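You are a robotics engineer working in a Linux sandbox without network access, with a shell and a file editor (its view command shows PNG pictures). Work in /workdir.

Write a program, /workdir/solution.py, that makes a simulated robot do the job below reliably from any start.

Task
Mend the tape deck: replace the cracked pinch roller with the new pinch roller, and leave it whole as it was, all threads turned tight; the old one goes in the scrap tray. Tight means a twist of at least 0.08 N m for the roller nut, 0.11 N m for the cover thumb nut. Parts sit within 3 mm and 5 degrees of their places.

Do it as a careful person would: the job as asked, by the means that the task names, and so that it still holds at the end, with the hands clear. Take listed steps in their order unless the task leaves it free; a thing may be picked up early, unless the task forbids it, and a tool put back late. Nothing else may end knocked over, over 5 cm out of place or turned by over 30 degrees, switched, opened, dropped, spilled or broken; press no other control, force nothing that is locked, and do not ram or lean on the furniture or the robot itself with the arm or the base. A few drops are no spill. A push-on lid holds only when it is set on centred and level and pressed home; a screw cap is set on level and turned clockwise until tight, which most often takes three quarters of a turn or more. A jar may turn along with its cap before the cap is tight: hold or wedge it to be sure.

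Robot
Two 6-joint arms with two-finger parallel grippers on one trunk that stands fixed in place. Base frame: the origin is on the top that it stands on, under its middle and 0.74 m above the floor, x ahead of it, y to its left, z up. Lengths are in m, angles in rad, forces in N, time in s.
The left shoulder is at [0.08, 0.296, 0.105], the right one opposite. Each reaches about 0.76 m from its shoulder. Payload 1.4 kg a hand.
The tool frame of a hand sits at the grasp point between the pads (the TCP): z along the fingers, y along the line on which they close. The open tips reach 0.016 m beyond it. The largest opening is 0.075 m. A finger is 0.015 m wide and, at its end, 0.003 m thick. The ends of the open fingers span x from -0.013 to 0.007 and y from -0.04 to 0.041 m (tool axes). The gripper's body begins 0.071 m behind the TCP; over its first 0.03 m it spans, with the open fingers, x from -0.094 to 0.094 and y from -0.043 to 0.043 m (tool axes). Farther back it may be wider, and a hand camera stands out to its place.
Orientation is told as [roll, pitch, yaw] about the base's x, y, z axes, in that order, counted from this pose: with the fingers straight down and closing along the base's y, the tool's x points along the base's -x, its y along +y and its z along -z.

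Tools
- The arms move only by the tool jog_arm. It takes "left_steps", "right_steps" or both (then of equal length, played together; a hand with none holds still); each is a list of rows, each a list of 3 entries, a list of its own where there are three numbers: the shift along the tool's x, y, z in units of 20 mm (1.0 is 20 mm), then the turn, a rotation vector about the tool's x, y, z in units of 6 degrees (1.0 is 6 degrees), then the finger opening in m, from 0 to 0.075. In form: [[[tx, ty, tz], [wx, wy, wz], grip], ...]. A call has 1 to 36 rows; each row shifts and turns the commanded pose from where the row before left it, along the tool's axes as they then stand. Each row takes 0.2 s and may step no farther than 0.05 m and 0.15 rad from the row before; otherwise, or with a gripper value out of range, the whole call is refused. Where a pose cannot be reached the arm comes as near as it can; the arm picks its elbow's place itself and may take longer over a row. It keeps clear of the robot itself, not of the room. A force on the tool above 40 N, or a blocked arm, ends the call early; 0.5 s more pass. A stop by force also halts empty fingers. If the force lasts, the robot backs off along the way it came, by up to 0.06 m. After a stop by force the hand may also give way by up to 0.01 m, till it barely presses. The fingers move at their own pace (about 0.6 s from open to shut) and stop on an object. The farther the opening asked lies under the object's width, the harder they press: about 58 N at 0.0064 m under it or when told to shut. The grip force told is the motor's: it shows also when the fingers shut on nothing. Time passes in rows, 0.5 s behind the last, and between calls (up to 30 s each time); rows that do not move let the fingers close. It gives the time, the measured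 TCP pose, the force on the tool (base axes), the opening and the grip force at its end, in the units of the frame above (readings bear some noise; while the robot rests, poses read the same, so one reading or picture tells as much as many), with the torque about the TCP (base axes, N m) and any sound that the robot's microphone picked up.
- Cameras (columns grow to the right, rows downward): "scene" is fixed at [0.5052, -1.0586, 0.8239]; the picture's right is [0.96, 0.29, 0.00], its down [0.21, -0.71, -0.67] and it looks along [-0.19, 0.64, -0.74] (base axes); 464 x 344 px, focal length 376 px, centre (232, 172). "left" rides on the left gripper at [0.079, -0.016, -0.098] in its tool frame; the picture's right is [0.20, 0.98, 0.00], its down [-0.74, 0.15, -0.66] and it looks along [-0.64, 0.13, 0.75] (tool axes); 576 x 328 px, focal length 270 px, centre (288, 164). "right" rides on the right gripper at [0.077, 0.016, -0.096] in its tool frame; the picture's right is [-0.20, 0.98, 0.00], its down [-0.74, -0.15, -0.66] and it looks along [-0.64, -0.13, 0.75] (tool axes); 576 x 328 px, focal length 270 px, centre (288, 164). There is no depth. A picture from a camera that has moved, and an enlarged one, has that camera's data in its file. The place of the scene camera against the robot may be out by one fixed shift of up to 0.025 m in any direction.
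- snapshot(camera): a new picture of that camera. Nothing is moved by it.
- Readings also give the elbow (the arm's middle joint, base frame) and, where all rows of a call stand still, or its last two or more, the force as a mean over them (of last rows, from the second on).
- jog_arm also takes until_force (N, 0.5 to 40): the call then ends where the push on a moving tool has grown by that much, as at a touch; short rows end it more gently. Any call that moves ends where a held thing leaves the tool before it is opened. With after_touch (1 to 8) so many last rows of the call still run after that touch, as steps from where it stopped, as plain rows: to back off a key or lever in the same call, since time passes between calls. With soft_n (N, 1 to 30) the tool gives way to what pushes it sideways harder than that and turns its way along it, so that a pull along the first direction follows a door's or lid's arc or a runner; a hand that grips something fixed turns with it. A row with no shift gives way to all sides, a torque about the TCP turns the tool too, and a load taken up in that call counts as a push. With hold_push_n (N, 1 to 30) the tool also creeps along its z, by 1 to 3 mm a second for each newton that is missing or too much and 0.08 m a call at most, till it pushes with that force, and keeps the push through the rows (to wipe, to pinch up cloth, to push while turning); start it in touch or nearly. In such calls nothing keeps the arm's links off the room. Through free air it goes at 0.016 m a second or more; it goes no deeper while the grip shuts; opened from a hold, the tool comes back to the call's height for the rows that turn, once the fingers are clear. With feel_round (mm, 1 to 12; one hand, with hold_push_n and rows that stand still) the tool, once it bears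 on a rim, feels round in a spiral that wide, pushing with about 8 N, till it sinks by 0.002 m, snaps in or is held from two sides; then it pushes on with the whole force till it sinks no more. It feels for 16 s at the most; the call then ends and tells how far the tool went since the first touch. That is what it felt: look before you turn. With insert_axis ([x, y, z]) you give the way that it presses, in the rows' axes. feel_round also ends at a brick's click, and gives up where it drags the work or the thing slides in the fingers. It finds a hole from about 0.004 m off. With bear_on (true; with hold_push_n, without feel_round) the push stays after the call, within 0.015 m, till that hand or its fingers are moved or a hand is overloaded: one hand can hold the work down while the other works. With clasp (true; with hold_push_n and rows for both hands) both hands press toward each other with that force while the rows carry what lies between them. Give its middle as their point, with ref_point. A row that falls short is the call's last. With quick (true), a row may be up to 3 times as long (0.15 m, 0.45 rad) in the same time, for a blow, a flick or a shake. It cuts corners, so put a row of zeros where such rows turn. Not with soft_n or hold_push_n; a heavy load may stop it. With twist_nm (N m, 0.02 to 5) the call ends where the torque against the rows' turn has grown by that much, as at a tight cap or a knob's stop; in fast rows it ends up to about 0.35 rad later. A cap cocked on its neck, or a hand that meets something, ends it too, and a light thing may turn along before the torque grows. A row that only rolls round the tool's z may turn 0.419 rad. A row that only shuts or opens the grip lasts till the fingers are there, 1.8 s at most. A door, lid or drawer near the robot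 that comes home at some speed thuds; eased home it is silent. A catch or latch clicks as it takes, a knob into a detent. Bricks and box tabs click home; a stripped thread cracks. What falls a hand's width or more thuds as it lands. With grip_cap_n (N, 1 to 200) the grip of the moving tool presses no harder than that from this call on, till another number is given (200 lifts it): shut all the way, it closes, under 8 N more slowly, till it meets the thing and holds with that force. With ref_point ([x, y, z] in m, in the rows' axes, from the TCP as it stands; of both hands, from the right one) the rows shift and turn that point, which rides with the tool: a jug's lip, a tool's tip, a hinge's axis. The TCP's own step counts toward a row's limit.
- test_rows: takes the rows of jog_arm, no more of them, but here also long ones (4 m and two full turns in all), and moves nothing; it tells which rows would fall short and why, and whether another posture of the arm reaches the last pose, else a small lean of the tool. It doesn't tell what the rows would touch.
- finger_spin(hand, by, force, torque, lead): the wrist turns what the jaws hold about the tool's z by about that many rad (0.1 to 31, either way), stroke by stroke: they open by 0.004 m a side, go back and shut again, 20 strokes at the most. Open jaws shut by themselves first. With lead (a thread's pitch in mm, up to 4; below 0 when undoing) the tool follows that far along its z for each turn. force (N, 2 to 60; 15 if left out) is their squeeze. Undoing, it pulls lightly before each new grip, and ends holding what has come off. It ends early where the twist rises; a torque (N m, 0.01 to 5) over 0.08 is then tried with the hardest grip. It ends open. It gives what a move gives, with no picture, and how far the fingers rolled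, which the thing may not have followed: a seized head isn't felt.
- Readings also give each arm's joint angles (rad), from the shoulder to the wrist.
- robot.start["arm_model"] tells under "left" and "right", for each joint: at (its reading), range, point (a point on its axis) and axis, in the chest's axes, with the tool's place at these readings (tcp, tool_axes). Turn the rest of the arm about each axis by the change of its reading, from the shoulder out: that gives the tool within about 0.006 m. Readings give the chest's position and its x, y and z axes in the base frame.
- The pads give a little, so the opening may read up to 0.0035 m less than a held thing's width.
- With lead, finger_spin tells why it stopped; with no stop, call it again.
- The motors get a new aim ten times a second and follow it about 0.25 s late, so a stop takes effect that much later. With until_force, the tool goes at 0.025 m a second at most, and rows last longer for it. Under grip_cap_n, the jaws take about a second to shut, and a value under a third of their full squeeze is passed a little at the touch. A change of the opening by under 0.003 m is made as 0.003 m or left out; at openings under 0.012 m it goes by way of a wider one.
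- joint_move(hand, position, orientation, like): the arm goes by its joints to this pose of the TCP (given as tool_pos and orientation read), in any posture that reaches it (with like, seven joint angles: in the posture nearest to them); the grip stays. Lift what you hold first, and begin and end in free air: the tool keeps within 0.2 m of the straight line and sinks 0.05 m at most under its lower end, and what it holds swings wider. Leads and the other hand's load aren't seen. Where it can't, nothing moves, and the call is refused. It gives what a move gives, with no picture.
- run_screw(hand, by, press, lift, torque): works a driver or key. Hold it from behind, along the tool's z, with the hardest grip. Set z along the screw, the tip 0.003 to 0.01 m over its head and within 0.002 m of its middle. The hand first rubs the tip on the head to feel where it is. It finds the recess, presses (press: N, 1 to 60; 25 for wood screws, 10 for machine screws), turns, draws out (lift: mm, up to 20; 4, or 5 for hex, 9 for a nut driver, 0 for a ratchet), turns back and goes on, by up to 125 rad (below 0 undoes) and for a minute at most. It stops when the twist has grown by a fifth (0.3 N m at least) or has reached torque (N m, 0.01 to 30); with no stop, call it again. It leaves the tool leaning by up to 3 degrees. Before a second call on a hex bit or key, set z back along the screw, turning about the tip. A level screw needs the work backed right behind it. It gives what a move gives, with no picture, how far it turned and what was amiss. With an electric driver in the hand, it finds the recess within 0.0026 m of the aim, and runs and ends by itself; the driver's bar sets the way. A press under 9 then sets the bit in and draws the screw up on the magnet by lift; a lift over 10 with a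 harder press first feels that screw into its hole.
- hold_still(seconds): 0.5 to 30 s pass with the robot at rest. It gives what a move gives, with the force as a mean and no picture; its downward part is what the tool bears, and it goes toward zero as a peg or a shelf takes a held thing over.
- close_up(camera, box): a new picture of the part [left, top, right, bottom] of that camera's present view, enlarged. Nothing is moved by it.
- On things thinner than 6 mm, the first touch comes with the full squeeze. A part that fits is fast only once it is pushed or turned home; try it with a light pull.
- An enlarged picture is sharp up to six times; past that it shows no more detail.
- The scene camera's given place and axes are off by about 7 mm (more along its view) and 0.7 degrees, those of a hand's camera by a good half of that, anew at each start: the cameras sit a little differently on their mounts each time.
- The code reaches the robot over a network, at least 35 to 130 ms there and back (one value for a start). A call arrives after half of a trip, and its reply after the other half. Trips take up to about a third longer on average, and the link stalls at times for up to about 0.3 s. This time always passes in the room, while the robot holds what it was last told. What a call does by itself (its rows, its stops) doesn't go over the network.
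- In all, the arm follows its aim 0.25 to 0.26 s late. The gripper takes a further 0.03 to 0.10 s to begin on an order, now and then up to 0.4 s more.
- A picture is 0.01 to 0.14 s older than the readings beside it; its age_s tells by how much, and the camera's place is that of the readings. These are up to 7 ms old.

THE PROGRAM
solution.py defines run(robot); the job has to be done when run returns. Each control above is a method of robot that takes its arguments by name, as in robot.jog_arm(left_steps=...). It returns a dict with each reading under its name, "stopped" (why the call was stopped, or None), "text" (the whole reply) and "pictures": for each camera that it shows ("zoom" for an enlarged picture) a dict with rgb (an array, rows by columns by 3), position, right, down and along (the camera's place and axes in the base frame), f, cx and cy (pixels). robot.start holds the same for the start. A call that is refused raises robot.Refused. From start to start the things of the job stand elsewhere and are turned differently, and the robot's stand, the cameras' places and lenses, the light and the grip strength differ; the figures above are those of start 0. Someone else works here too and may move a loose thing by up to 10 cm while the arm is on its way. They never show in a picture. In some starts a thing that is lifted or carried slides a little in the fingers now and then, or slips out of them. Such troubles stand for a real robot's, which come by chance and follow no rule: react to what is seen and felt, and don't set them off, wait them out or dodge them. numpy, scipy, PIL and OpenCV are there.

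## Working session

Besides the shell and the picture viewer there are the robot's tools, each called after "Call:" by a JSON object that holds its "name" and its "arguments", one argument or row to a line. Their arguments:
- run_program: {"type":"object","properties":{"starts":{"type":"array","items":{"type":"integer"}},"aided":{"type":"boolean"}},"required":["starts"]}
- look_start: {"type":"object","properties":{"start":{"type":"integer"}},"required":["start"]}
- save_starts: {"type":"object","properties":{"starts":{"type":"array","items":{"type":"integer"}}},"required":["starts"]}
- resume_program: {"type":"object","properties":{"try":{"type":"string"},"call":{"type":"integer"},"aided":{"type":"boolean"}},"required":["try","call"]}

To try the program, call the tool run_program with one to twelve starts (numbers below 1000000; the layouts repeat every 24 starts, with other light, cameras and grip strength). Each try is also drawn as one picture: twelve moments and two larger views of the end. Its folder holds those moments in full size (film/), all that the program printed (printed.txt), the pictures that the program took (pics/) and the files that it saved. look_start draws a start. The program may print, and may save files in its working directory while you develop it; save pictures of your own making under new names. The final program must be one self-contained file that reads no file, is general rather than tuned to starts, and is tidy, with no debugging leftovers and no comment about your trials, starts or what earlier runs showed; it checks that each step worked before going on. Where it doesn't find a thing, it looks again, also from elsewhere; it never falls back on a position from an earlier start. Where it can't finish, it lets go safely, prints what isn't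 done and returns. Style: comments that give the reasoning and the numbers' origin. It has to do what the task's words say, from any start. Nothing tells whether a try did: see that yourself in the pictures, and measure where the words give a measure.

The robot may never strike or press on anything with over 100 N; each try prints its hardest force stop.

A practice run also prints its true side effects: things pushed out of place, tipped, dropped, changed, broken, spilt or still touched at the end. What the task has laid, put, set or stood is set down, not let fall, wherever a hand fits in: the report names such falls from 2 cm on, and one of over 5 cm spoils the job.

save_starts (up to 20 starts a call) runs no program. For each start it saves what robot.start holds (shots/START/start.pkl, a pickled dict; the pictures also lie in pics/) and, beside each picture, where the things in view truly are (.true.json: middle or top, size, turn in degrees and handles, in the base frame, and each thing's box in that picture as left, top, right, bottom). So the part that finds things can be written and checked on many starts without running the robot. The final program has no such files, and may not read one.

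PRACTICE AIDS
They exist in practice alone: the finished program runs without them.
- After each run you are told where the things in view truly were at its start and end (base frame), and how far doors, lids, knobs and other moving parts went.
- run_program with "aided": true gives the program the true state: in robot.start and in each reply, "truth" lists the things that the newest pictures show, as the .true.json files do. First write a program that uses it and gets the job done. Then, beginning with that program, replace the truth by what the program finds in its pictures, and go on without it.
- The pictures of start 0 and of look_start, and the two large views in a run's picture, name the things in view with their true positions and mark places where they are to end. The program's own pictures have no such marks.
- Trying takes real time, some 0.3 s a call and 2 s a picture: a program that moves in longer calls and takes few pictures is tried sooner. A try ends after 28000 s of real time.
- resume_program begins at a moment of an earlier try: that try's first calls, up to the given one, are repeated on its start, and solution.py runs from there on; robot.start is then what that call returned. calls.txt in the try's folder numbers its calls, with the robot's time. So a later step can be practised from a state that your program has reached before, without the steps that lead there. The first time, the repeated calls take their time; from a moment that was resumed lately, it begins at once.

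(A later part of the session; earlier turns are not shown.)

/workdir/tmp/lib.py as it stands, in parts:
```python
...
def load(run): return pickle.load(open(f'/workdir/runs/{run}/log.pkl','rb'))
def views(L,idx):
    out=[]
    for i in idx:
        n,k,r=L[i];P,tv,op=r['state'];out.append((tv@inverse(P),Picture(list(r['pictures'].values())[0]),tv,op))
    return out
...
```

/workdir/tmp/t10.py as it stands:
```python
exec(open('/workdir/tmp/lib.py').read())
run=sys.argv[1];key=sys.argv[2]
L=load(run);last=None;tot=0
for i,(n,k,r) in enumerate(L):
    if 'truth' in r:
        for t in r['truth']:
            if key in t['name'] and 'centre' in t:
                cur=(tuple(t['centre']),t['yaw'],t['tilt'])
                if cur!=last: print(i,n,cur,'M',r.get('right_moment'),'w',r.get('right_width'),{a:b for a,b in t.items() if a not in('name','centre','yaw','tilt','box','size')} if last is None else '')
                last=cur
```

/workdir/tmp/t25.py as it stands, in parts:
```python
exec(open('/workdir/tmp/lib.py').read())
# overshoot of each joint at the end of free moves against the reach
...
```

```bash
cd /workdir; n=$(grep -n "===== 12" runs/027_start72/trace.txt | head -1 | cut -d: -f1); tail -n +$n runs/027_start72/trace.txt | grep -E "turned|sunk|HUNT|slid|pull|wrench|^\[[0-9]+ [0-9]+s\] \[|Lost|Blocked" | grep -v "raise" | cut -c1-210 | head -90
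```

```text
<run_path>.Lost: the left thumb nut is lost
[730 1166s] HUNT left thumb nut
[798 1230s] sunk p [-69.1   0.9 141.8] yaw 66.0 tilt [-0.2  0.6] F -0.5 0.5 3.4 M 0.01 -0.01 0.01 w 21.3 21.3 [ 0.1  0.1 -0.9]
[799 1232s] slid p [-70.1  -1.4 148. ] yaw 66.0 tilt [ 0.9 -0.2] F -0.2 0.3 -1.0 M 0.02 0.01 -0.03 w 21.3 22.1 [-0.6 -1.9  0.4]
[807 1238s] sunk p [-69.    0.3 141.6] yaw 65.8 tilt [0.4 0.5] F -0.8 0.6 5.0 M 0.03 -0.05 0.0 w 21.3 22.3 [ 0.3 -0.2 -1.1]
[808 1240s] slid p [-70.8  -1.5 147.9] yaw 65.8 tilt [ 1.1 -0.3] F -0.4 -0.7 -0.7 M 0.03 0.02 -0.01 w 21.3 21.8 [-1.6 -1.6  0.2]
[816 1246s] sunk p [-68.1   0.4 141.9] yaw 65.8 tilt [0.3 0.7] F -0.3 0.6 3.5 M 0.03 -0.01 0.01 w 21.3 21.7 [ 1.2 -0.1 -0.8]
[817 1249s] slid p [-69.4  -0.7 147.8] yaw 65.8 tilt [ 1.1 -0.4] F -0.6 -0.4 -1.5 M 0.01 -0.04 -0.03 w 21.3 22.2 [-1.  -0.8  0.1]
[828 1256s] sunk p [-70.    0.5 141.9] yaw 65.7 tilt [0.5 0.9] F -0.4 -0.6 3.4 M 0.02 -0.05 -0.04 w 21.3 22.0 [-0.9  0.  -0.8]
[829 1258s] slid p [-71.2  -1.2 147.6] yaw 65.4 tilt [ 0.9 -0.3] F 0.0 0.1 0.1 M 0.02 0.01 0.02 w 21.3 21.9 [-0.8 -1.5 -0.1]
[833 1262s] sunk p [-69.8  -1.  138.1] yaw 66.1 tilt [-0.7  1.5] F 0.8 0.4 -0.1 M 0.01 0.02 0.01 w 21.3 22.4 [-0.7 -1.8 -4.6]
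[834 1263s] slid p [-71.   -2.2 131. ] yaw 66.2 tilt [ 1.  -0.3] F 0.1 -0.1 -0.9 M -0.01 -0.02 -0.01 w 21.3 22.3 [-0.6 -0.6 -1.5]
<run_path>.Lost: the left thumb nut is lost
[837 1264s] HUNT left thumb nut
[853 1295s] turned 0.71 err [-0.4  1.5 -1.1] yaw -93.2 tilt [-0.  -1.5] F -1.3 -0.9 4.4 M 0.04 0.09 0.05 w 22.2 17.4
[857 1302s] [('cover thu', [0.248, -0.331, 0.117], 20.0, 180), ('cover thu', [0.389, -0.387, 0.075], -108.0, 0)]
[859 1314s] turned 1.42 err [ 0.3  0.6 -0.9] yaw -92.8 tilt [-0.3 -0. ] F -1.7 -0.9 3.3 M 0.01 -0.06 0.02 w 21.9 16.0
[863 1321s] [('cover thu', [0.249, -0.331, 0.117], 124.0, 180), ('cover thu', [0.389, -0.387, 0.075], -108.0, 0)]
[865 1330s] turned 2.12 err [ 0.   1.6 -0.9] yaw -92.7 tilt [-0.   0.1] F -1.0 -1.9 5.0 M -0.05 -0.05 0.04 w 21.9 16.5
[870 1338s] [('cover thu', [0.249, -0.331, 0.117], -131.0, 180), ('cover thu', [0.389, -0.387, 0.075], -108.0, 0)]
[872 1347s] turned 2.83 err [ 0.7  1.1 -1. ] yaw -93.5 tilt [0.1 0.3] F -0.7 0.5 4.0 M -0.07 -0.02 -0.01 w 21.6 16.9
[876 1354s] [('cover thu', [0.249, -0.331, 0.117], -30.0, 180), ('cover thu', [0.389, -0.387, 0.075], -108.0, 0)]
[878 1364s] turned 3.54 err [-0.1  1.4 -1. ] yaw -93.1 tilt [ 0.2 -0.4] F 0.1 -1.4 5.1 M 0.0 0.06 0.01 w 21.6 16.9
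[882 1371s] [('cover thu', [0.249, -0.331, 0.117], 77.0, 180), ('cover thu', [0.389, -0.387, 0.075], -108.0, 0)]
[884 1381s] turned 4.25 err [-0.2  2.5 -1. ] yaw -93.0 tilt [ 0.3 -0.1] F -0.8 -0.9 3.0 M -0.04 0.01 -0.01 w 21.6 17.2
[889 1388s] [('cover thu', [0.249, -0.331, 0.117], -176.0, 180), ('cover thu', [0.389, -0.387, 0.075], -108.0, 0)]
[891 1398s] turned 4.96 err [ 0.7  1.3 -0.7] yaw -94.0 tilt [0.2 1.2] F 0.4 0.0 4.2 M -0.04 -0.01 -0.01 w 21.6 15.4
[895 1404s] [('cover thu', [0.249, -0.331, 0.117], -65.0, 180), ('cover thu', [0.389, -0.387, 0.075], -108.0, 0)]
[897 1414s] turned 5.67 err [-0.3  1.9 -0.7] yaw -93.4 tilt [0.5 0.4] F -0.5 0.1 3.8 M 0.0 -0.01 0.02 w 21.6 16.8
[901 1420s] [('cover thu', [0.249, -0.331, 0.117], 40.0, 180), ('cover thu', [0.389, -0.387, 0.075], -108.0, 0)]
[903 1430s] turned 6.38 err [-0.4  3.1 -0.7] yaw -93.0 tilt [ 0.5 -0.2] F -1.3 -1.2 3.2 M -0.01 0.02 -0.02 w 21.6 16.1
[907 1437s] [('cover thu', [0.249, -0.331, 0.117], 150.0, 180), ('cover thu', [0.389, -0.387, 0.075], -108.0, 0)]
[909 1447s] turned 7.09 err [-0.3  2.5 -1.1] yaw -92.9 tilt [ 0.1 -0.5] F -1.4 -0.8 5.0 M 0.05 0.06 0.01 w 21.6 17.0
[913 1453s] [('cover thu', [0.249, -0.331, 0.117], -101.0, 180), ('cover thu', [0.389, -0.387, 0.075], -108.0, 0)]
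[915 1464s] turned 7.79 err [-0.2  0.4 -1. ] yaw -92.9 tilt [0.1 0.1] F -2.2 -0.6 3.2 M -0.09 -0.02 -0.04 w 21.6 16.3
[920 1471s] [('cover thu', [0.249, -0.331, 0.117], 3.0, 180), ('cover thu', [0.389, -0.387, 0.075], -108.0, 0)]
[924 1479s] wrench 0.03 p [-70.3   0.9 126.1] yaw 79.7 tilt [-0.3  0.3] F 0.8 0.2 4.3 M -0.04 -0.01 0.03 w 21.0 40.0 [('cover thu', [0.249, -0.331, 0.117], -1.0, 180), ('cover thu', [0.389, -0.387, 0.075], -108
[925 1480s] wrench 0.02 p [-70.5   1.  126.1] yaw 74.0 tilt [-0.6  0.4] F 0.4 1.5 4.1 M -0.04 -0.01 0.02 w 21.0 39.9 [('cover thu', [0.249, -0.331, 0.117], -7.0, 179), ('cover thu', [0.389, -0.387, 0.075], -108
[926 1482s] wrench 0.04 p [-70.6   1.  126. ] yaw 68.3 tilt [-0.6  0.3] F 0.7 0.9 3.3 M 0.0 -0.02 0.04 w 21.0 39.5 [('cover thu', [0.249, -0.331, 0.117], -12.0, 179), ('cover thu', [0.389, -0.387, 0.075], -108.
[927 1484s] wrench 0.03 p [-70.7   1.  126. ] yaw 62.7 tilt [-0.8  0.3] F -0.1 0.8 2.8 M 0.04 0.0 0.03 w 21.0 40.6 [('cover thu', [0.249, -0.331, 0.117], -18.0, 179), ('cover thu', [0.389, -0.387, 0.075], -108.
[928 1485s] wrench 0.00 p [-70.8   1.1 126.2] yaw 57.2 tilt [-1.2  0.5] F 1.1 1.1 2.6 M -0.05 -0.01 0.0 w 21.0 40.3 [('cover thu', [0.249, -0.33, 0.117], -23.0, 179), ('cover thu', [0.389, -0.387, 0.075], -108.
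[929 1487s] wrench 0.00 p [-70.7   1.1 126.2] yaw 51.5 tilt [-1.5  0.7] F 1.0 0.6 5.4 M -0.03 -0.01 0.0 w 21.0 40.4 [('cover thu', [0.249, -0.33, 0.117], -29.0, 178), ('cover thu', [0.389, -0.387, 0.075], -108.
[930 1489s] wrench 0.02 p [-70.4   1.1 126.4] yaw 45.9 tilt [-1.7  1. ] F 1.5 0.0 2.8 M -0.04 0.0 0.02 w 21.0 39.8 [('cover thu', [0.249, -0.331, 0.117], -35.0, 178), ('cover thu', [0.389, -0.387, 0.075], -108.
[931 1490s] wrench 0.03 p [-70.4   1.3 126.3] yaw 40.2 tilt [-1.9  1.2] F 0.7 -0.1 2.7 M -0.01 -0.05 0.03 w 21.0 39.8 [('cover thu', [0.249, -0.331, 0.117], -41.0, 178), ('cover thu', [0.389, -0.387, 0.075], -1
[932 1492s] wrench 0.04 p [-70.5   1.3 126.4] yaw 34.7 tilt [-2.   1.1] F -0.3 0.4 3.7 M 0.04 -0.05 0.04 w 21.0 39.6 [('cover thu', [0.249, -0.331, 0.117], -46.0, 178), ('cover thu', [0.389, -0.387, 0.075], -10
[933 1494s] wrench 0.03 p [-70.4   1.3 126.4] yaw 29.1 tilt [-2.   1.2] F -0.1 -0.2 3.8 M -0.01 0.0 0.03 w 21.0 40.1 [('cover thu', [0.249, -0.331, 0.117], -52.0, 178), ('cover thu', [0.389, -0.387, 0.075], -10
[934 1495s] wrench 0.02 p [-70.3   1.3 126.5] yaw 23.7 tilt [-2.3  1.2] F 0.6 -0.6 4.6 M 0.0 -0.04 0.02 w 21.0 39.8 [('cover thu', [0.249, -0.331, 0.117], -57.0, 177), ('cover thu', [0.389, -0.387, 0.075], -108
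[935 1497s] wrench 0.04 p [-70.6   0.8 126.4] yaw 17.9 tilt [-2.4  1.1] F -1.2 -0.8 2.9 M 0.0 -0.03 0.04 w 21.0 39.3 [('cover thu', [0.249, -0.331, 0.117], -63.0, 177), ('cover thu', [0.389, -0.387, 0.075], -10
[936 1498s] wrench 0.01 p [-70.7   1.2 126.4] yaw 12.3 tilt [-2.5  1.4] F 0.6 -1.5 5.0 M -0.01 -0.08 0.01 w 21.0 40.0 [('cover thu', [0.249, -0.33, 0.117], -68.0, 177), ('cover thu', [0.389, -0.387, 0.075], -10
[937 1500s] wrench 0.00 p [-70.5   0.9 126.7] yaw 6.8 tilt [-2.7  1.7] F -0.4 1.4 4.5 M -0.03 -0.06 0.0 w 21.0 39.8 [('cover thu', [0.249, -0.33, 0.117], -74.0, 177), ('cover thu', [0.389, -0.387, 0.075], -108.
[938 1502s] wrench -0.01 p [-70.7   1.1 126.7] yaw 1.2 tilt [-2.8  2. ] F 0.2 0.0 4.9 M 0.01 -0.07 -0.01 w 21.0 39.4 [('cover thu', [0.249, -0.33, 0.117], -79.0, 177), ('cover thu', [0.389, -0.387, 0.075], -108
[939 1503s] wrench 0.02 p [-70.5   1.1 126.7] yaw -4.5 tilt [-2.9  2.2] F 0.8 -0.6 4.5 M 0.0 -0.05 0.02 w 21.0 39.9 [('cover thu', [0.249, -0.331, 0.117], -85.0, 176), ('cover thu', [0.389, -0.387, 0.075], -108
[940 1505s] wrench 0.04 p [-70.3   0.8 126.8] yaw -10.0 tilt [-2.9  2.6] F -0.8 -0.5 4.3 M 0.02 -0.09 0.04 w 21.0 40.3 [('cover thu', [0.249, -0.33, 0.117], -91.0, 176), ('cover thu', [0.389, -0.387, 0.075], -1
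[941 1507s] wrench -0.02 p [-70.4   1.4 127. ] yaw -15.5 tilt [-2.8  3.2] F -0.1 -1.0 4.1 M -0.01 -0.09 -0.02 w 21.0 39.7 [('cover thu', [0.249, -0.33, 0.117], -96.0, 176), ('cover thu', [0.389, -0.387, 0.075],
[942 1508s] wrench 0.01 p [-70.1   0.8 126.8] yaw -21.3 tilt [-2.6  3.4] F -1.0 -0.7 3.8 M 0.01 -0.08 0.01 w 21.0 39.6 [('cover thu', [0.249, -0.331, 0.117], -102.0, 176), ('cover thu', [0.389, -0.387, 0.075], 
[943 1510s] wrench 0.01 p [-69.9   0.5 126.8] yaw -27.1 tilt [-2.3  3.5] F 0.5 -0.6 3.9 M -0.03 -0.05 0.01 w 21.0 39.8 [('cover thu', [0.249, -0.331, 0.117], -108.0, 176), ('cover thu', [0.389, -0.387, 0.075], 
[944 1512s] wrench -0.03 p [-70.    0.6 126.9] yaw -33.0 tilt [-1.9  3.7] F -0.8 -1.1 2.9 M -0.02 -0.09 -0.03 w 21.0 40.2 [('cover thu', [0.249, -0.331, 0.117], -114.0, 176), ('cover thu', [0.389, -0.387, 0.075
[945 1513s] wrench 0.01 p [-69.8   0.6 127. ] yaw -38.6 tilt [-1.7  3.9] F -0.2 -0.3 3.1 M -0.01 -0.09 0.01 w 21.0 39.7 [('cover thu', [0.249, -0.331, 0.117], -119.0, 176), ('cover thu', [0.389, -0.387, 0.075],
[946 1515s] wrench 0.03 p [-69.7   1.  127.1] yaw -44.3 tilt [-1.4  4.3] F 0.6 -0.4 3.9 M 0.01 -0.04 0.03 w 21.0 39.2 [('cover thu', [0.249, -0.331, 0.118], -125.0, 175), ('cover thu', [0.389, -0.387, 0.075], -
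[947 1517s] wrench 0.05 p [-69.6   0.6 127.2] yaw -49.9 tilt [-1.2  4.5] F -0.7 -1.9 3.3 M -0.04 -0.04 0.05 w 21.0 39.7 [('cover thu', [0.249, -0.331, 0.118], -131.0, 175), ('cover thu', [0.389, -0.387, 0.075],
[948 1518s] wrench 0.02 p [-69.2   0.2 127.5] yaw -55.7 tilt [-1.   4.8] F 0.7 -1.2 3.7 M -0.05 -0.05 0.02 w 21.0 40.0 [('cover thu', [0.249, -0.331, 0.118], -136.0, 175), ('cover thu', [0.389, -0.387, 0.075], 
[949 1520s] wrench -0.02 p [-69.7   0.8 127.7] yaw -61.4 tilt [-0.6  5. ] F -0.6 0.3 2.3 M -0.02 -0.04 -0.02 w 21.0 39.8 [('cover thu', [0.249, -0.331, 0.118], -142.0, 175), ('cover thu', [0.389, -0.387, 0.075]
[950 1522s] wrench 0.03 p [-69.8   1.  127.7] yaw -67.2 tilt [-0.4  4.7] F -1.2 -0.5 1.7 M 0.0 -0.06 0.03 w 21.0 39.6 [('cover thu', [0.249, -0.331, 0.118], -148.0, 175), ('cover thu', [0.389, -0.387, 0.075], -
[951 1523s] wrench 0.04 p [-69.6   1.  127.5] yaw -73.2 tilt [-0.3  4.6] F -1.9 -0.1 3.2 M -0.04 -0.05 0.04 w 21.0 39.8 [('cover thu', [0.249, -0.331, 0.118], -154.0, 175), ('cover thu', [0.389, -0.387, 0.075],
[952 1525s] wrench 0.01 p [-69.6   0.9 127.5] yaw -79.1 tilt [-0.   4.6] F -2.3 0.3 2.9 M -0.07 -0.04 0.01 w 21.0 40.1 [('cover thu', [0.249, -0.331, 0.118], -160.0, 175), ('cover thu', [0.389, -0.387, 0.075], 
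[957 1541s] turned 8.50 err [-0.2  2.1 -1.4] yaw -93.3 tilt [0.9 0.1] F -1.7 0.5 5.5 M -0.08 -0.02 0.03 w 22.2 15.8
[961 1548s] [('cover thu', [0.249, -0.331, 0.117], -53.0, 180), ('cover thu', [0.389, -0.387, 0.075], -108.0, 0)]
[967 1558s] wrench 0.07 p [-70.6   1.2 126.3] yaw 79.8 tilt [-0.6  0.3] F 1.2 0.4 4.8 M 0.0 -0.02 0.07 w 21.9 40.4 [('cover thu', [0.249, -0.331, 0.117], -60.0, 179), ('cover thu', [0.389, -0.387, 0.075], -108.
[968 1559s] wrench 0.02 p [-70.4   1.7 126.6] yaw 74.3 tilt [-1.1  0.6] F 0.2 -0.2 5.6 M 0.0 -0.03 0.02 w 21.9 40.2 [('cover thu', [0.249, -0.331, 0.117], -66.0, 179), ('cover thu', [0.389, -0.387, 0.075], -108
[969 1561s] wrench 0.05 p [-70.5   1.5 126.5] yaw 68.6 tilt [-1.3  0.8] F -0.7 0.3 4.8 M -0.02 -0.04 0.05 w 21.9 40.3 [('cover thu', [0.249, -0.331, 0.117], -71.0, 178), ('cover thu', [0.389, -0.387, 0.075], -1
[970 1563s] wrench 0.00 p [-70.6   1.6 126.4] yaw 62.9 tilt [-1.6  0.9] F 0.5 0.4 4.3 M 0.01 -0.04 0.0 w 21.9 39.7 [('cover thu', [0.249, -0.33, 0.117], -77.0, 178), ('cover thu', [0.389, -0.387, 0.075], -108.0
[971 1564s] wrench 0.00 p [-70.5   1.5 126.5] yaw 57.2 tilt [-1.9  1.1] F 0.5 1.1 4.3 M -0.03 -0.04 0.0 w 21.9 39.8 [('cover thu', [0.249, -0.331, 0.117], -83.0, 178), ('cover thu', [0.389, -0.387, 0.075], -108
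[972 1566s] wrench 0.02 p [-70.    1.4 126.6] yaw 51.7 tilt [-2.2  1.5] F 1.9 0.8 6.2 M 0.01 -0.06 0.02 w 21.9 39.8 [('cover thu', [0.249, -0.331, 0.117], -88.0, 177), ('cover thu', [0.389, -0.387, 0.075], -108
[973 1568s] wrench -0.01 p [-70.    1.3 126.7] yaw 45.9 tilt [-2.4  2. ] F 1.4 0.0 6.0 M -0.02 -0.06 -0.01 w 21.9 40.2 [('cover thu', [0.249, -0.33, 0.117], -94.0, 177), ('cover thu', [0.389, -0.387, 0.075], -1
[974 1569s] wrench 0.01 p [-70.6   0.8 126.7] yaw 40.1 tilt [-2.5  2.2] F 0.4 0.9 3.6 M 0.03 -0.04 0.01 w 21.9 39.8 [('cover thu', [0.249, -0.33, 0.117], -100.0, 177), ('cover thu', [0.389, -0.387, 0.075], -108
[975 1571s] wrench 0.04 p [-70.3   0.8 126.7] yaw 34.4 tilt [-2.4  2.4] F 0.9 0.1 4.8 M -0.02 -0.07 0.04 w 21.9 39.7 [('cover thu', [0.249, -0.33, 0.117], -105.0, 177), ('cover thu', [0.389, -0.387, 0.075], -10
[976 1572s] wrench -0.01 p [-70.3   0.7 126.8] yaw 28.8 tilt [-2.3  2.5] F 0.1 0.4 5.2 M -0.02 -0.06 -0.01 w 21.9 39.8 [('cover thu', [0.249, -0.33, 0.117], -111.0, 177), ('cover thu', [0.389, -0.387, 0.075], -
[977 1574s] wrench -0.03 p [-70.2   0.7 126.9] yaw 23.1 tilt [-2.2  2.7] F 1.0 -0.3 5.2 M -0.02 -0.08 -0.03 w 21.9 39.7 [('cover thu', [0.249, -0.33, 0.117], -117.0, 177), ('cover thu', [0.389, -0.387, 0.075], 
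[978 1576s] wrench 0.04 p [-70.1   0.6 126.9] yaw 17.2 tilt [-1.9  2.8] F 0.5 -1.3 4.9 M -0.02 -0.07 0.04 w 21.9 40.5 [('cover thu', [0.249, -0.33, 0.117], -123.0, 177), ('cover thu', [0.389, -0.387, 0.075], -1
[979 1577s] wrench 0.01 p [-70.2   1.  127. ] yaw 11.5 tilt [-1.6  3. ] F 0.8 -1.0 4.3 M -0.01 -0.04 0.01 w 21.9 40.1 [('cover thu', [0.249, -0.33, 0.117], -129.0, 177), ('cover thu', [0.389, -0.387, 0.075], -1
[980 1579s] wrench 0.03 p [-69.8   0.3 127. ] yaw 5.8 tilt [-1.4  3. ] F 0.6 -0.1 6.5 M -0.05 -0.09 0.03 w 21.9 40.3 [('cover thu', [0.249, -0.33, 0.117], -134.0, 177), ('cover thu', [0.389, -0.387, 0.075], -10
[981 1581s] wrench -0.01 p [-69.7   0.2 126.9] yaw -0.1 tilt [-1.2  3.2] F 0.5 -0.4 5.8 M -0.03 -0.09 -0.01 w 21.9 39.9 [('cover thu', [0.249, -0.33, 0.117], -140.0, 177), ('cover thu', [0.389, -0.387, 0.075], 
[982 1582s] wrench 0.02 p [-69.6   0.1 127. ] yaw -5.9 tilt [-0.8  3.2] F 0.9 -0.9 5.9 M -0.05 -0.08 0.02 w 21.9 39.8 [('cover thu', [0.249, -0.33, 0.117], -146.0, 177), ('cover thu', [0.389, -0.387, 0.075], -1
[983 1584s] wrench -0.01 p [-69.5  -0.1 127. ] yaw -11.6 tilt [-0.8  3.2] F 0.9 -2.8 5.3 M -0.05 -0.08 -0.01 w 21.9 40.2 [('cover thu', [0.249, -0.331, 0.117], -152.0, 177), ('cover thu', [0.389, -0.387, 0.075]
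[984 1586s] wrench 0.02 p [-69.2   0.  127.1] yaw -17.6 tilt [-0.5  3.1] F 0.0 -0.1 4.7 M -0.03 -0.05 0.02 w 21.9 39.2 [('cover thu', [0.249, -0.331, 0.117], -157.0, 177), ('cover thu', [0.389, -0.387, 0.075], 
[985 1587s] wrench 0.01 p [-69.1  -0.2 127. ] yaw -23.5 tilt [-0.1  3.2] F 0.6 0.0 3.3 M -0.02 -0.05 0.01 w 21.9 40.1 [('cover thu', [0.249, -0.331, 0.117], -163.0, 177), ('cover thu', [0.389, -0.387, 0.075], -
[986 1589s] wrench 0.01 p [-69.1  -0.3 127.1] yaw -29.5 tilt [0.3 3.2] F 0.3 0.5 4.4 M -0.03 -0.03 0.01 w 21.9 39.7 [('cover thu', [0.249, -0.331, 0.117], -169.0, 177), ('cover thu', [0.389, -0.387, 0.075], -10
[987 1590s] wrench -0.01 p [-69.2  -0.2 127.2] yaw -35.4 tilt [0.5 3.2] F -0.6 -1.1 3.6 M -0.06 -0.07 -0.01 w 21.9 40.2 [('cover thu', [0.249, -0.331, 0.117], -175.0, 177), ('cover thu', [0.389, -0.387, 0.075],
[988 1592s] wrench 0.01 p [-69.4  -0.2 127.1] yaw -41.3 tilt [0.9 2.9] F -0.7 -0.5 3.8 M -0.03 -0.04 0.01 w 21.9 39.4 [('cover thu', [0.249, -0.331, 0.117], 179.0, 177), ('cover thu', [0.389, -0.387, 0.075], -1
[989 1594s] wrench 0.04 p [-69.2  -0.7 127.2] yaw -47.1 tilt [1.  2.6] F -0.5 0.1 4.2 M -0.02 -0.02 0.04 w 21.9 40.1 [('cover thu', [0.249, -0.331, 0.117], 173.0, 177), ('cover thu', [0.389, -0.387, 0.075], -10
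```

```bash
cd /workdir; python3 tmp/t10.py 027_start73 'roller nut' | awk 'NR<3 || NR%6==0' | cut -c1-200 | head -40; echo; python3 tmp/t10.py 027_start72 'roller nut' | awk 'NR<3 || NR%8==0' | cut -c1-150 | head -30; python3 tmp/t10.py 027_start72 'thumb' | head -4 | cut -c1-300
```

```text
178 snapshot ((0.31, -0.397, 0.099), -45.0, 0) M None w None {'foot_top_z': [0.093, 0.104]}
184 jog_arm ((0.31, -0.397, 0.099), 80.0, 0) M [-0.01, -0.01, 0.01] w 0.0225 
197 jog_arm ((0.31, -0.397, 0.101), 99.0, 0) M [-0.05, 0.0, -0.03] w 0.0226 
216 jog_arm ((0.31, -0.397, 0.104), -5.0, 0) M [-0.03, 0.0, 0.02] w 0.0382 
259 jog_arm ((0.271, -0.377, 0.074), 23.0, 180) M [0.01, 0.01, -0.01] w 0.0229 
443 jog_arm ((0.376, -0.475, 0.143), 125.0, 174) M [-0.02, 0.02, -0.01] w 0.0229 
455 jog_arm ((0.313, -0.398, 0.112), 132.0, 180) M [0.03, 0.0, -0.02] w 0.0229 
466 jog_arm ((0.313, -0.398, 0.109), 132.0, 180) M [0.02, -0.01, 0.0] w 0.0229 
476 jog_arm ((0.312, -0.396, 0.109), 132.0, 179) M [0.01, 0.01, 0.0] w 0.0229 
486 jog_arm ((0.311, -0.398, 0.111), 133.0, 179) M [-0.01, 0.0, -0.02] w 0.0229 
495 snapshot ((0.311, -0.399, 0.11), 133.0, 179) M None w None 
619 jog_arm ((0.312, -0.398, 0.145), 20.0, 34) M [-0.01, 0.01, 0.04] w 0.0237 
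629 jog_arm ((0.31, -0.4, 0.114), 20.0, 33) M [0.01, -0.02, 0.0] w 0.0237 
641 jog_arm ((0.309, -0.4, 0.109), 20.0, 32) M [-0.02, -0.05, -0.01] w 0.0237 
670 jog_arm ((0.222, -0.442, 0.006), -111.0, 1) M [-0.01, -0.04, 0.02] w 0.0223 
682 jog_arm ((0.31, -0.398, 0.109), 7.0, 0) M [-0.01, 0.01, 0.0] w 0.0223 
712 jog_arm ((0.31, -0.397, 0.102), 109.0, 0) M [0.05, 0.04, -0.04] w 0.0223 
754 jog_arm ((0.31, -0.397, 0.099), 6.0, 0) M [-0.15, -0.08, 0.2] w 0.0228 

189 snapshot ((0.31, -0.397, 0.099), -45.0, 0) M None w None {'foot_top_z': [0.093, 0.104]}
195 jog_arm ((0.31, -0.397, 0.099), 77.0, 0) M [-0.03, 0.16, 0.03] w 0.0225 
211 jog_arm ((0.31, -0.397, 0.102), -7.0, 0) M [-0.04, 0.04, -0.03] w 0.0222 
279 jog_arm ((0.332, -0.426, 0.074), -114.0, 180) M [0.03, -0.01, -0.03] w 0.0225 
531 jog_arm ((0.312, -0.398, 0.143), -80.0, 180) M [0.01, 0.0, 0.02] w 0.0231 
550 jog_arm ((0.312, -0.398, 0.11), -80.0, 180) M [-0.01, 0.01, -0.03] w 0.0231 
587 jog_arm ((0.37, -0.476, 0.14), -80.0, 12) M [0.02, -0.02, -0.02] w 0.0225 
616 jog_arm ((0.31, -0.397, 0.109), -61.0, 0) M [-0.01, -0.03, -0.02] w 0.0225 
659 jog_arm ((0.31, -0.397, 0.101), -110.0, 0) M [-0.02, -0.03, 0.03] w 0.0225 
0 start ((0.249, -0.331, 0.116), -45.0, 0) M [0.01, -0.03, -0.04] w 0.075 {'foot_top_z': [0.11, 0.123]}
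0 start ((0.348, -0.43, 0.116), -61.0, 0) M [0.01, -0.03, -0.04] w 0.075 
1 jog_arm ((0.249, -0.331, 0.116), -45.0, 0) M [0.01, 0.0, 0.02] w 0.075 
1 jog_arm ((0.348, -0.43, 0.116), -61.0, 0) M [0.01, 0.0, 0.02] w 0.075 Traceback (most recent call last):
  File "/workdir/tmp/t10.py", line 9, in <module>
    if cur!=last: print(i,n,cur,'M',r.get('right_moment'),'w',r.get('right_width'),{a:b for a,b in t.items() if a not in('name','centre','yaw','tilt','box','size')} if last is None else '')
                  ~~~~~^^^^^^^^^^^^^^^^^^^^^^^^^^^^^^^^^^^^^^^^^^^^^^^^^^^^^^^^^^^^^^^^^^^^^^^^^^^^^^^^^^^^^^^^^^^^^^^^^^^^^^^^^^^^^^^^^^^^^^^^^^^^^^^^^^^^^^^^^^^^^^^^^^^^^^^^^^^^^^^^^^^^^^
BrokenPipeError: [Errno 32] Broken pipe
```

```bash
cd /workdir; cat > tmp/pic.py <<'E'
"""pic.py run out cols scale call call ... : tiles the pictures of these calls (gamma lifted)"""
exec(open('/workdir/tmp/lib.py').read())
L=load(sys.argv[1]);cols=int(sys.argv[3]);fx=float(sys.argv[4]);ims=[]
for a in sys.argv[5:]:
    i=int(a)
    while not L[i][2].get('pictures') or L[i][0]=='jog_arm': i-=1
    rgb=list(L[i][2]['pictures'].values())[0]['rgb']
    im=cv2.resize((255*(rgb[...,::-1]/255)**.7).astype(np.uint8),(int(576*fx),int(328*fx)),interpolation=cv2.INTER_CUBIC)
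    cv2.putText(im,str(i),(5,18),0,.6,(0,255,0),2);ims.append(im)
while len(ims)%cols: ims.append(0*ims[0])
cv2.imwrite(sys.argv[2],np.vstack([np.hstack(ims[i:i+cols]) for i in range(0,len(ims),cols)]))
E
grep -n -E "fit left thumb" runs/027_start72/trace.txt | sed -n 1,30p | cut -c1-140
```

```text
15:[21 26s]   fit left thumb nut 0.91 71/78 [-69.5   0.4 110. ] d [0.2 0.  0. ] [ 0. -0.  0.]
66:[85 179s]   fit left thumb nut 0.58 45/78 [-58.8  65.7  68.4] d [-0.7 -1.4 -0.1] [-0.  0.  0.]
754:[722 1152s]   fit left thumb nut 0.50 39/78 [-57.9  66.   68.4] d [-0.2 -0.7 -0.1] [-0.  0.  0.]
760:[729 1158s]   fit left thumb nut 0.49 30/78 [-57.9  65.5  68.3] d [-0.3 -0.4 -0.1] [-0.  0.  0.]
783:[735 1170s]   fit left thumb nut 0.54 42/78 [-60.4  63.3  68.5] d [-0.3 -0.8 -0. ] [-0.  0.  0.]
789:[739 1174s]   fit left thumb nut 0.21 16/78 [ 38.6  27.4 110.1] d [ 1.1  1.4 -0. ] [-0.  0.  0.]
800:[746 1182s]   fit left thumb nut 0.53 41/78 [-60.7  64.4  68.4] d [-0.7 -0.4 -0.1] [-0.   0.   0.2]
806:[751 1186s]   fit left thumb nut 0.51 40/78 [-60.7  65.4  68.4] d [-0.6  0.9 -0.1] [ 0.   0.  -0.3]
812:[755 1191s]   fit left thumb nut 0.48 30/78 [-58.3  64.4  68.5] d [ 0.9 -0.9 -0. ] [-0. -0.  0.]
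818:[759 1195s]   fit left thumb nut 0.53 41/78 [-59.6  64.7  68.5] d [-0.1 -0.6 -0. ] [-0.  0.  0.]
824:[763 1199s]   fit left thumb nut 0.55 43/78 [-61.   63.8  68.4] d [-0.4 -0.9 -0.1] [-0.  0. -0.]
828:[770 1205s]   fit left thumb nut 0.47 37/78 [-60.   63.7  68.4] d [-0.1 -1.1 -0.1] [-0.  0.  0.]
833:[776 1211s]   fit left thumb nut 0.42 25/78 [-60.5  63.4  68.3] d [-0.3 -0.4 -0.1] [-0.  0.  0.]
836:[781 1216s]   fit left thumb nut 0.41 24/78 [ 0.6  0.3 18.9] d [0.7 0.3 0.1] [-0.  0.  0.]
837:[781 1216s]   fit left thumb nut 0.56 33/78 [ 0.3  0.1 19.7] d [0.4 0.1 0.8] [-0.   1.3  0. ]
839:[784 1218s]   fit left thumb nut 0.55 33/78 [ 0.3  0.1 19.7] d [-0.   0.1  0. ] [-0.  0.  0.]
844:[788 1220s]   fit left thumb nut 0.53 32/78 [ 0.4  0.1 19.6] d [ 0. -0. -0.] [-0. -0.  0.]
854:[797 1228s]   fit left thumb nut 0.49 29/78 [ 0.4  0.1 19.6] d [-0.  0. -0.] [-0. -0.  0.]
859:[802 1234s]   fit left thumb nut 0.48 29/78 [ 0.3  0.2 19.7] d [-0.1  0.1  0. ] [-0.  0.  0.]
864:[806 1236s]   fit left thumb nut 0.50 30/78 [ 0.4  0.1 19.6] d [ 0.  -0.1 -0. ] [-0. -0.  0.]
869:[811 1242s]   fit left thumb nut 0.50 30/78 [ 0.3  0.  19.7] d [-0.1 -0.   0. ] [-0.  0.  0.]
874:[815 1244s]   fit left thumb nut 0.53 32/78 [ 0.3  0.1 19.7] d [-0.   0.1  0. ] [-0.  0.  0.]
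879:[820 1250s]   fit left thumb nut 0.49 29/78 [ 0.3  0.1 19.7] d [-0.  0.  0.] [ 0.  0. -0.]
884:[824 1252s]   fit left thumb nut 0.55 33/78 [ 0.2  0.1 19.7] d [-0.  -0.1  0. ] [-0.  0.  0.]
888:[827 1254s]   fit left thumb nut 0.51 30/78 [ 0.3  0.1 19.7] d [0.1 0.1 0. ] [-0.  0.  0.]
893:[832 1259s]   fit left thumb nut 0.50 30/78 [ 0.2  0.1 19.7] d [-0.1 -0.   0. ] [-0.  0.  0.]
898:[837 1264s]   fit left thumb nut 0.14 11/78 [-69.9   0.5 115.7] d [-0.2  0.1  0.9] [ 0. -0.  0.]
912:[841 1268s]   fit left thumb nut 0.68 53/78 [-70.3   0.3 106.5] d [-0.6 -0.1 -3.5] [ 0. -0.  0.]
913:[841 1268s]   fit left thumb nut 0.17 13/78 [-69.9   0.5 116.3] d [-0.2  0.1  2.6] [ 0. -0.  0.]
914:[841 1268s]   fit left thumb nut 0.21 16/78 [-69.8   0.4 117.6] d [-0.1 -0.   0.3] [ 0. -0. -0.]
```

```bash
cd /workdir; grep -n -E "fit roller nut" runs/027_start72/trace.txt | cut -c1-120 | head -40; python3 tmp/pic.py 027_start72 tmp/a.png 3 0.9 21 85 722 729 735 746 755 781 797
```

```text
189:[190 403s]   fit roller nut 0.92 76/83 [19.8 -3.9 93.7] d [-0.5  0.5  0. ] [-0. -0. -0.]
238:[251 556s]   fit roller nut 0.54 45/83 [55.4 -9.9 68.4] d [-0.5 -0.4 -0.1] [-0.  0. -0.]
244:[255 560s]   fit roller nut 0.52 43/83 [54.3 -7.9 68.4] d [-0.6  0.7 -0.1] [ 0.   0.  -0.1]
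250:[259 564s]   fit roller nut 0.51 42/83 [54.4 -9.2 68.4] d [-0.1 -0.3 -0.1] [-0.   0.   0.1]
266:[269 575s]   fit roller nut 0.60 50/83 [ 53.  -10.4  68.4] d [-1.1 -1.1 -0.1] [-0.  0.  0.]
270:[275 582s]   fit roller nut 0.47 39/83 [54.  -8.5 68.3] d [-0.6  0.4 -0.1] [ 0.  0. -0.]
275:[281 587s]   fit roller nut 0.42 27/83 [53.2 -8.5 68.3] d [-0.8  0.1 -0.1] [-0.  0.  0.]
279:[291 594s]   fit roller nut 0.44 28/83 [ 1.1  0.2 18.6] d [1.1 0.2 0. ] [-0.  0. -0.]
280:[291 594s]   fit roller nut 0.69 45/83 [-0.1  0.3 20.2] d [-0.1  0.3  1.6] [ 0.   2.1 -0. ]
284:[295 598s]   fit roller nut 0.45 37/83 [116.5 -12.3  68.4] d [-1.8 -0.4 -0.1] [-0.  0.  0.]
302:[300 602s]   fit roller nut 0.58 48/83 [116.8 -10.8  68.4] d [-1.1  0.7 -0.1] [ 0.   0.  -0.1]
567:[523 870s]   fit roller nut 0.64 53/83 [117.4 -12.5  68.3] d [-0.9 -0.2 -0.1] [-0.  0. -0.]
572:[529 875s]   fit roller nut 0.45 30/83 [116.5 -12.5  68.3] d [-0.7 -0.2 -0.1] [-0.  0. -0.]
575:[534 881s]   fit roller nut 0.55 36/83 [ 1.   0.6 18.1] d [0.1 0.2 0. ] [-0.  0. -0.]
577:[537 883s]   fit roller nut 0.48 32/83 [ 0.7  1.  18.1] d [-0.2  0.4  0. ] [ 0.  0. -0.]
582:[542 889s]   fit roller nut 0.48 32/83 [ 0.7  1.  18.2] d [-0.1  0.   0. ] [ 0.  0. -0.]
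587:[547 894s]   fit roller nut 0.58 39/83 [ 0.5  0.8 18.2] d [-0.2 -0.2  0.1] [-0.  0. -0.]
592:[552 900s]   fit roller nut 0.55 37/83 [ 0.5  1.  18.3] d [0.  0.2 0. ] [-0.  0. -0.]
596:[555 901s]   fit roller nut 0.47 31/83 [ 0.4  0.9 18.3] d [-0.1 -0.1  0.1] [-0.  0. -0.]
601:[559 904s]   fit roller nut 0.51 34/83 [ 0.4  0.9 18.3] d [0.  0.1 0. ] [ 0.  0. -0.]
607:[565 909s]   fit roller nut 0.25 21/83 [19.7 -3.9 99.2] d [-0.1 -0.  -0.5] [ 0. -0. -0.]
621:[569 913s]   fit roller nut 0.17 14/83 [19.6 -3.8 95.6] d [-0.2  0.1  1.9] [ 0. -0.  0.]
622:[569 913s]   fit roller nut 0.14 12/83 [19.6 -3.7 96.4] d [-0.2  0.2  0.6] [-0. -0. -0.]
623:[569 913s]   fit roller nut 0.18 15/83 [19.9 -3.9 96.8] d [ 0.1  0.  -1.1] [-0.  0.  0.]
624:[569 913s]   fit roller nut 0.14 12/83 [ 20.3  -4.  100.1] d [ 0.5 -0.1  0.1] [ 0.  0. -0.]
630:[573 916s]   fit roller nut 1.00 61/83 [49.7 31.9 68.5] d [ 0.2 -0.4 -0. ] [-0.  0.  0.]
634:[578 924s]   fit roller nut 1.00 83/83 [50.  31.7 68.5] d [-0.2  0.2 -0. ] [ 0. -0.  0.]
639:[584 929s]   fit roller nut 1.00 67/83 [49.6 31.9 68.5] d [-0.1 -0.1 -0. ] [-0. -0. -0.]
643:[590 936s]   fit roller nut 0.97 63/83 [-2.6  0.  17.4] d [ 0. -0.  0.] [0. 0. 0.]
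647:[594 940s]   fit roller nut 0.95 79/83 [118.2 -15.1  68.5] d [ 0.6 -0.1  0. ] [-0.  0.  0.]
651:[604 947s]   fit roller nut 0.88 73/83 [118.2 -15.1  68.5] d [ 0.5 -0.5 -0. ] [0. 0. 0.]
656:[610 953s]   fit roller nut 0.69 46/83 [118.3 -14.7  68.5] d [ 0.2  0.1 -0. ] [-0.  0.  0.]
659:[615 959s]   fit roller nut 0.82 54/83 [-0.9 -0.  18.3] d [-0.  0.  0.] [-0.  0. -0.]
661:[618 961s]   fit roller nut 0.68 45/83 [-0.9  0.  18.4] d [-0.1  0.1  0. ] [-0.  0. -0.]
666:[623 965s]   fit roller nut 0.77 64/83 [19.8 -3.9 99.8] d [ 0.  -0.   0.1] [ 0.  0. -0.]
671:[631 986s]   fit roller nut 0.84 70/83 [20.  -4.  99.1] d [ 0.2 -0.1 -0.1] [ 0.  0. -0.]
676:[637 1001s]   fit roller nut 0.76 63/83 [19.9 -3.9 98.3] d [ 0.1 -0.  -0.1] [-0.  0.  0.]
682:[644 1015s]   fit roller nut 0.71 59/83 [19.9 -3.9 97.6] d [ 0.1 -0.   0.1] [0. 0. 0.]
687:[650 1028s]   fit roller nut 0.75 62/83 [19.8 -3.8 96.8] d [ 0.   0.1 -0.2] [-0. -0.  0.]
693:[657 1042s]   fit roller nut 0.66 55/83 [19.8 -3.9 96.2] d [ 0.  -0.   0.1] [ 0. -0.  0.]
```

View /workdir/tmp/a.png

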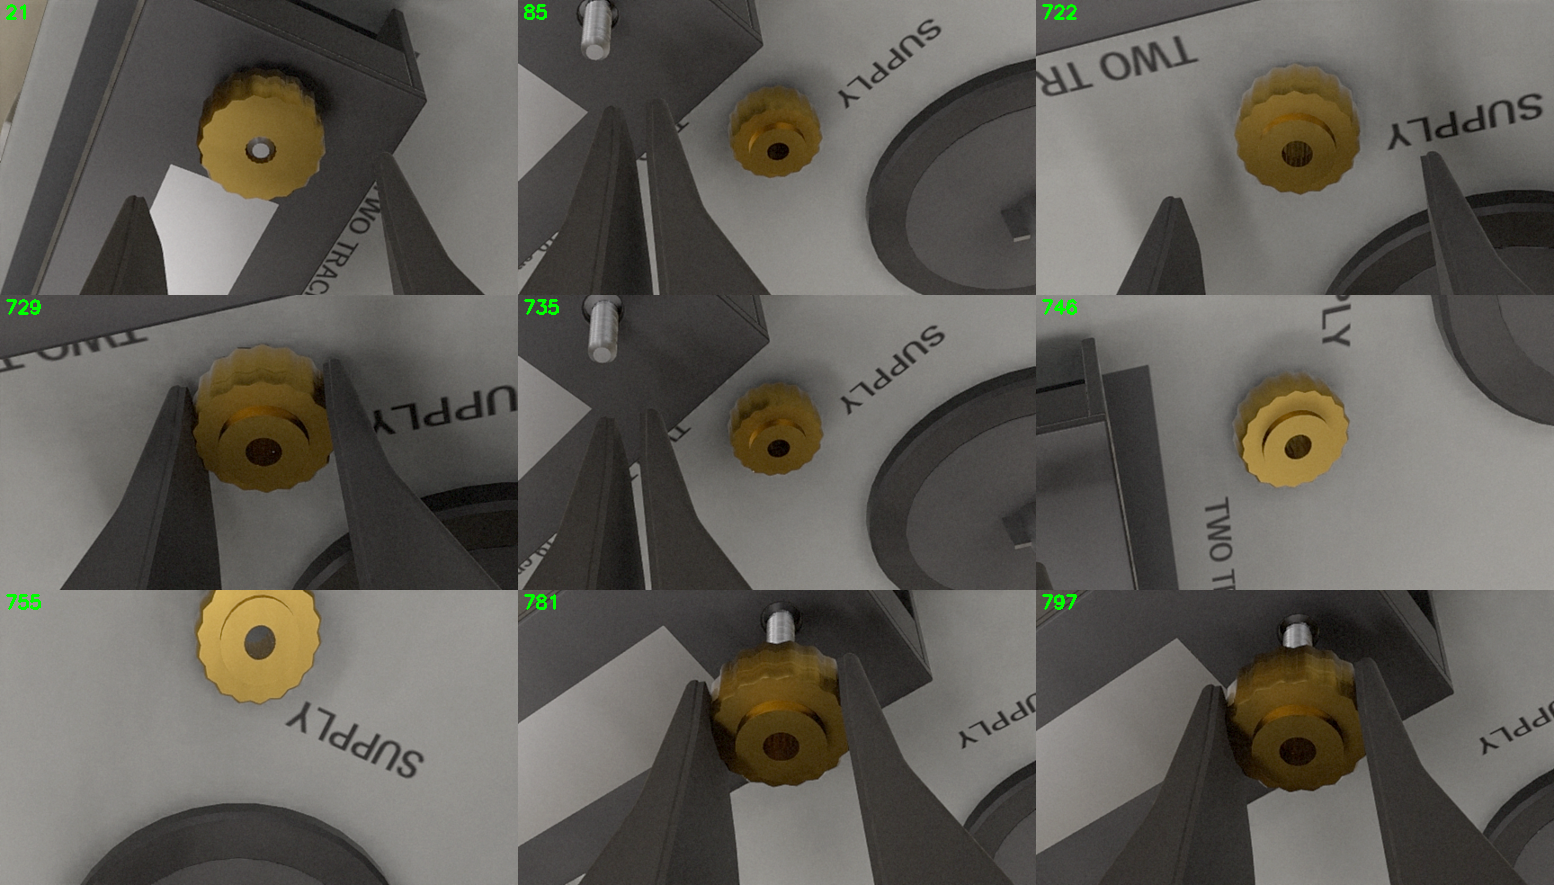

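```bash
cd /workdir; for s in 75 76 80 87; do echo "== $s"; n=$(grep -n "DROP" runs/027_start$s/trace.txt | tail -1 | cut -d: -f1); tail -n +$n runs/027_start$s/trace.txt | grep -E "HUNT|fit |look|chose|Failure" | cut -c1-110 | head -14; done; python3 - <<'E'
exec(open('/workdir/tmp/lib.py').read())
for s,key in ((75,'thumb'),(76,'roller nut'),(80,'spacer'),(87,'roller nut')):
    L=load(f'027_start{s}');last=None
    for i,(n,k,r) in enumerate(L):
        for t in r.get('truth',[]):
            if key in t['name'] and 'centre' in t:
                cur=(tuple(t['centre']),t['yaw'],t['tilt'])
                if i>len(L)-60 or s==87 and i>250:
                    if cur!=last: print(s,i,t['name'],cur)
                    last=cur
                    break
E
```

```text
== 75
[77 171s] HUNT left thumb nut
[81 179s]   look 0.94 259 [-0.4 -0.4 -0. ] [ 0.1  0.1 -0.2]
[82 179s]   fit left thumb nut 0.28 22/78 [-70.    0.4 108.5] d [-0.3  0.  -1.5] [-0. -0. -0.]
[82 179s]   fit left thumb nut 0.17 13/78 [-69.6   0.3 111.1] d [ 0.1 -0.1 -2.6] [ 0.  0. -0.]
[82 179s]   fit left thumb nut 0.14 11/78 [-69.7   0.4 119.8] d [0.  0.  2.5] [ 0.  0. -0.]
[82 179s]   fit left thumb nut 0.15 12/78 [-69.7   0.4 120. ] d [ 0. -0. -1.] [ 0.  0. -0.]
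[85 182s]   look 0.99 132 [ 0.5 -0.9  0.5] [-0.1 -0.   0.1]
[86 182s]   fit left thumb nut 0.56 44/78 [-78.4 -16.7 110. ] d [-0.4 -0.7  0. ] [-0.  0. -0.]
[89 182s] chose room 10 lean 0 roll 20
[92 187s]   look 0.99 229 [ 0.1  0.8 -0.6] [ 0.2 -0.1 -0.1]
[93 187s]   fit left thumb nut 0.45 35/78 [-77.9 -14.7 110. ] d [-0.5  1.1 -0. ] [-0.  0. -0.]
[93 187s] HUNT left thumb nut
[96 190s]   look 0.94 258 [-0.9  0.5  0. ] [-0.1  0.1  0.1]
[97 190s]   fit left thumb nut 0.29 23/78 [-69.9   0.4 108.4] d [-0.2  0.  -1.6] [ 0. -0. -0.]
== 76
[235 504s] HUNT roller nut
[238 511s]   look 0.97 258 [-0.3  0.6 -0.2] [-0.   0.2  0. ]
[239 511s]   fit roller nut 0.24 20/83 [19.7 -3.8 94.2] d [-0.1  0.1  0.5] [-0. -0. -0.]
[239 511s]   fit roller nut 0.30 25/83 [20.  -4.  95.7] d [ 0.2 -0.1 -0.1] [ 0.  0. -0.]
[239 511s]   fit roller nut 0.24 20/83 [19.5 -3.8 98.9] d [-0.3  0.1  1. ] [-0. -0. -0.]
[239 511s]   fit roller nut 0.20 17/83 [ 19.7  -3.9 101.8] d [-0.1  0.   1.8] [ 0. -0.  0.]
[242 514s]   look 0.95 122 [ 0.8 -1.   0.2] [-0.1 -0.1  0.1]
[245 518s]   look 0.95 190 [-0.9  1.7 -0.4] [0.3 0.2 0.1]
[248 522s]   look 0.99 155 [0.5 0.9 0.1] [-0.1  0.   0.2]
[251 525s]   look 0.95 127 [ 0.8 -1.9 -0.2] [ 0.2 -0.2 -0.3]
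[254 529s]   look 0.94 260 [-0.4 -0.1  0.1] [-0.2 -0.2 -0.1]
[257 532s]   look 0.96 129 [-0.1 -1.   0.2] [0.1 0.2 0.2]
[260 536s]   look 0.93 100 [ 0.2  1.9 -0.8] [ 0.2 -0.   0.1]
[263 540s]   look 0.99 199 [-1.2 -0.6  0.5] [-0.3 -0.  -0.2]
== 80
[249 532s] HUNT spacer
[252 536s]   look 0.95 297 [ 0.2 -0.2  0.2] [-0.1  0.1  0. ]
[253 536s]   fit spacer 0.35 28/79 [19.8 -3.9 88.9] d [-0.   0.   2.3] [ 0. -0. -0.]
[253 536s]   fit spacer 0.38 30/79 [19.7 -4.  89.2] d [-0.1 -0.1 -1.9] [ 0. -0.  0.]
[253 536s]   fit spacer 0.27 21/79 [19.9 -3.9 95.2] d [ 0.1 -0.  -0.3] [-0.  0.  0.]
[253 536s]   fit spacer 0.22 17/79 [ 19.7  -3.8 102. ] d [-0.1  0.1  2. ] [-0. -0.  0.]
[256 540s]   look 0.89 153 [ 1.1 -1.8  0.1] [-0.4 -0.5 -0.1]
[259 544s]   look 0.97 250 [-0.7  1.9 -0.3] [0.6 0.5 0.1]
[262 548s]   look 0.98 195 [ 0.4  1.1 -0.3] [ 0.2 -0.   0.1]
[265 552s]   look 0.94 155 [ 0.3 -1.6  0.4] [-0.3 -0.2 -0.2]
[268 555s]   look 0.94 289 [-0.2 -0.7 -0. ] [-0.3 -0.2  0. ]
[271 559s]   look 0.89 125 [ 0.2 -0.6 -0.1] [0.2 0.2 0.2]
[272 559s]   fit spacer 0.28 22/79 [184.   31.7  -0. ] d [ 0.9  0.8 -0. ] [0. 0. 0.]
[275 563s]   look 0.93 157 [-0.7  1.8 -0.6] [ 0.4  0.  -0.1]
== 87
[259 557s] HUNT roller nut
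[262 564s]   look 0.96 291 [-0.1  0.6 -0.1] [ 0.1  0.2 -0. ]
[263 564s]   fit roller nut 0.23 19/83 [19.7 -3.8 95.1] d [-0.1  0.1  1.4] [-0. -0. -0.]
[263 564s]   fit roller nut 0.25 21/83 [19.7 -3.8 95.3] d [-0.1  0.1 -0.5] [-0. -0.  0.]
[263 564s]   fit roller nut 0.23 19/83 [19.9 -4.  99.9] d [ 0.1 -0.1  2. ] [0. 0. 0.]
[263 564s]   fit roller nut 0.29 24/83 [ 19.8  -3.9 100.9] d [0.  0.  0.9] [-0.  0. -0.]
[266 568s]   look 0.97 181 [ 0.7 -1.   0.4] [-0.3 -0.3  0.1]
[269 572s]   look 0.98 247 [-0.9  1.6 -0.5] [0.3 0.3 0.1]
[270 572s]   fit roller nut 0.51 42/83 [-12.1 -12.9  68.4] d [ 0.2 -0.4 -0.1] [-0.  -0.   0.1]
[273 576s]   look 0.98 179 [0.3 0.5 0.1] [ 0.   0.1 -0.1]
[274 576s]   fit roller nut 0.60 50/83 [-13.5 -14.3  68.5] d [-0.5 -1.4 -0. ] [-0.  0.  0.]
    raise Failure(f'the hand has no room at the {thing.name}')
<run_path>.Failure: the hand has no room at the roller nut
75 180 cover thumb nut ((0.232, -0.337, 0.121), 47.0, 90)
76 284 roller nut ((0.305, -0.396, 0.106), 131.0, 18)
80 299 nylon spacer ((0.271, -0.398, 0.078), 69.0, 90)
87 217 roller nut ((0.31, -0.397, 0.1), -39.0, 0)
87 220 roller nut ((0.31, -0.397, 0.101), -152.0, 0)
87 223 roller nut ((0.31, -0.397, 0.101), -153.0, 0)
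87 224 roller nut ((0.31, -0.397, 0.101), 96.0, 0)
87 228 roller nut ((0.31, -0.397, 0.102), -17.0, 0)
87 231 roller nut ((0.31, -0.397, 0.102), -16.0, 0)
87 232 roller nut ((0.31, -0.397, 0.103), -130.0, 0)
87 236 roller nut ((0.31, -0.397, 0.103), 114.0, 0)
87 240 roller nut ((0.31, -0.397, 0.104), -4.0, 0)
87 244 roller nut ((0.31, -0.397, 0.105), -116.0, 0)
87 245 roller nut ((0.31, -0.397, 0.105), -115.0, 0)
87 249 roller nut ((0.31, -0.397, 0.105), -114.0, 0)
87 250 roller nut ((0.309, -0.398, 0.106), 134.0, 1)
87 251 roller nut ((0.309, -0.398, 0.105), 134.0, 0)
87 253 roller nut ((0.309, -0.397, 0.105), 133.0, 0)
```

```bash
cd /workdir; python3 tmp/pic.py 027_start75 tmp/a1.png 3 0.9 81 86 93; python3 tmp/pic.py 027_start76 tmp/a2.png 3 0.9 238 239 242; python3 tmp/pic.py 027_start80 tmp/a3.png 3 0.9 252 256 259; python3 tmp/pic.py 027_start87 tmp/a4.png 3 0.9 262 270 274; python3 -c "
import cv2,numpy as np
cv2.imwrite('tmp/a.png',np.vstack([cv2.imread(f'tmp/a{i}.png') for i in (1,2,3,4)]))"
```

```text
(no output)
```

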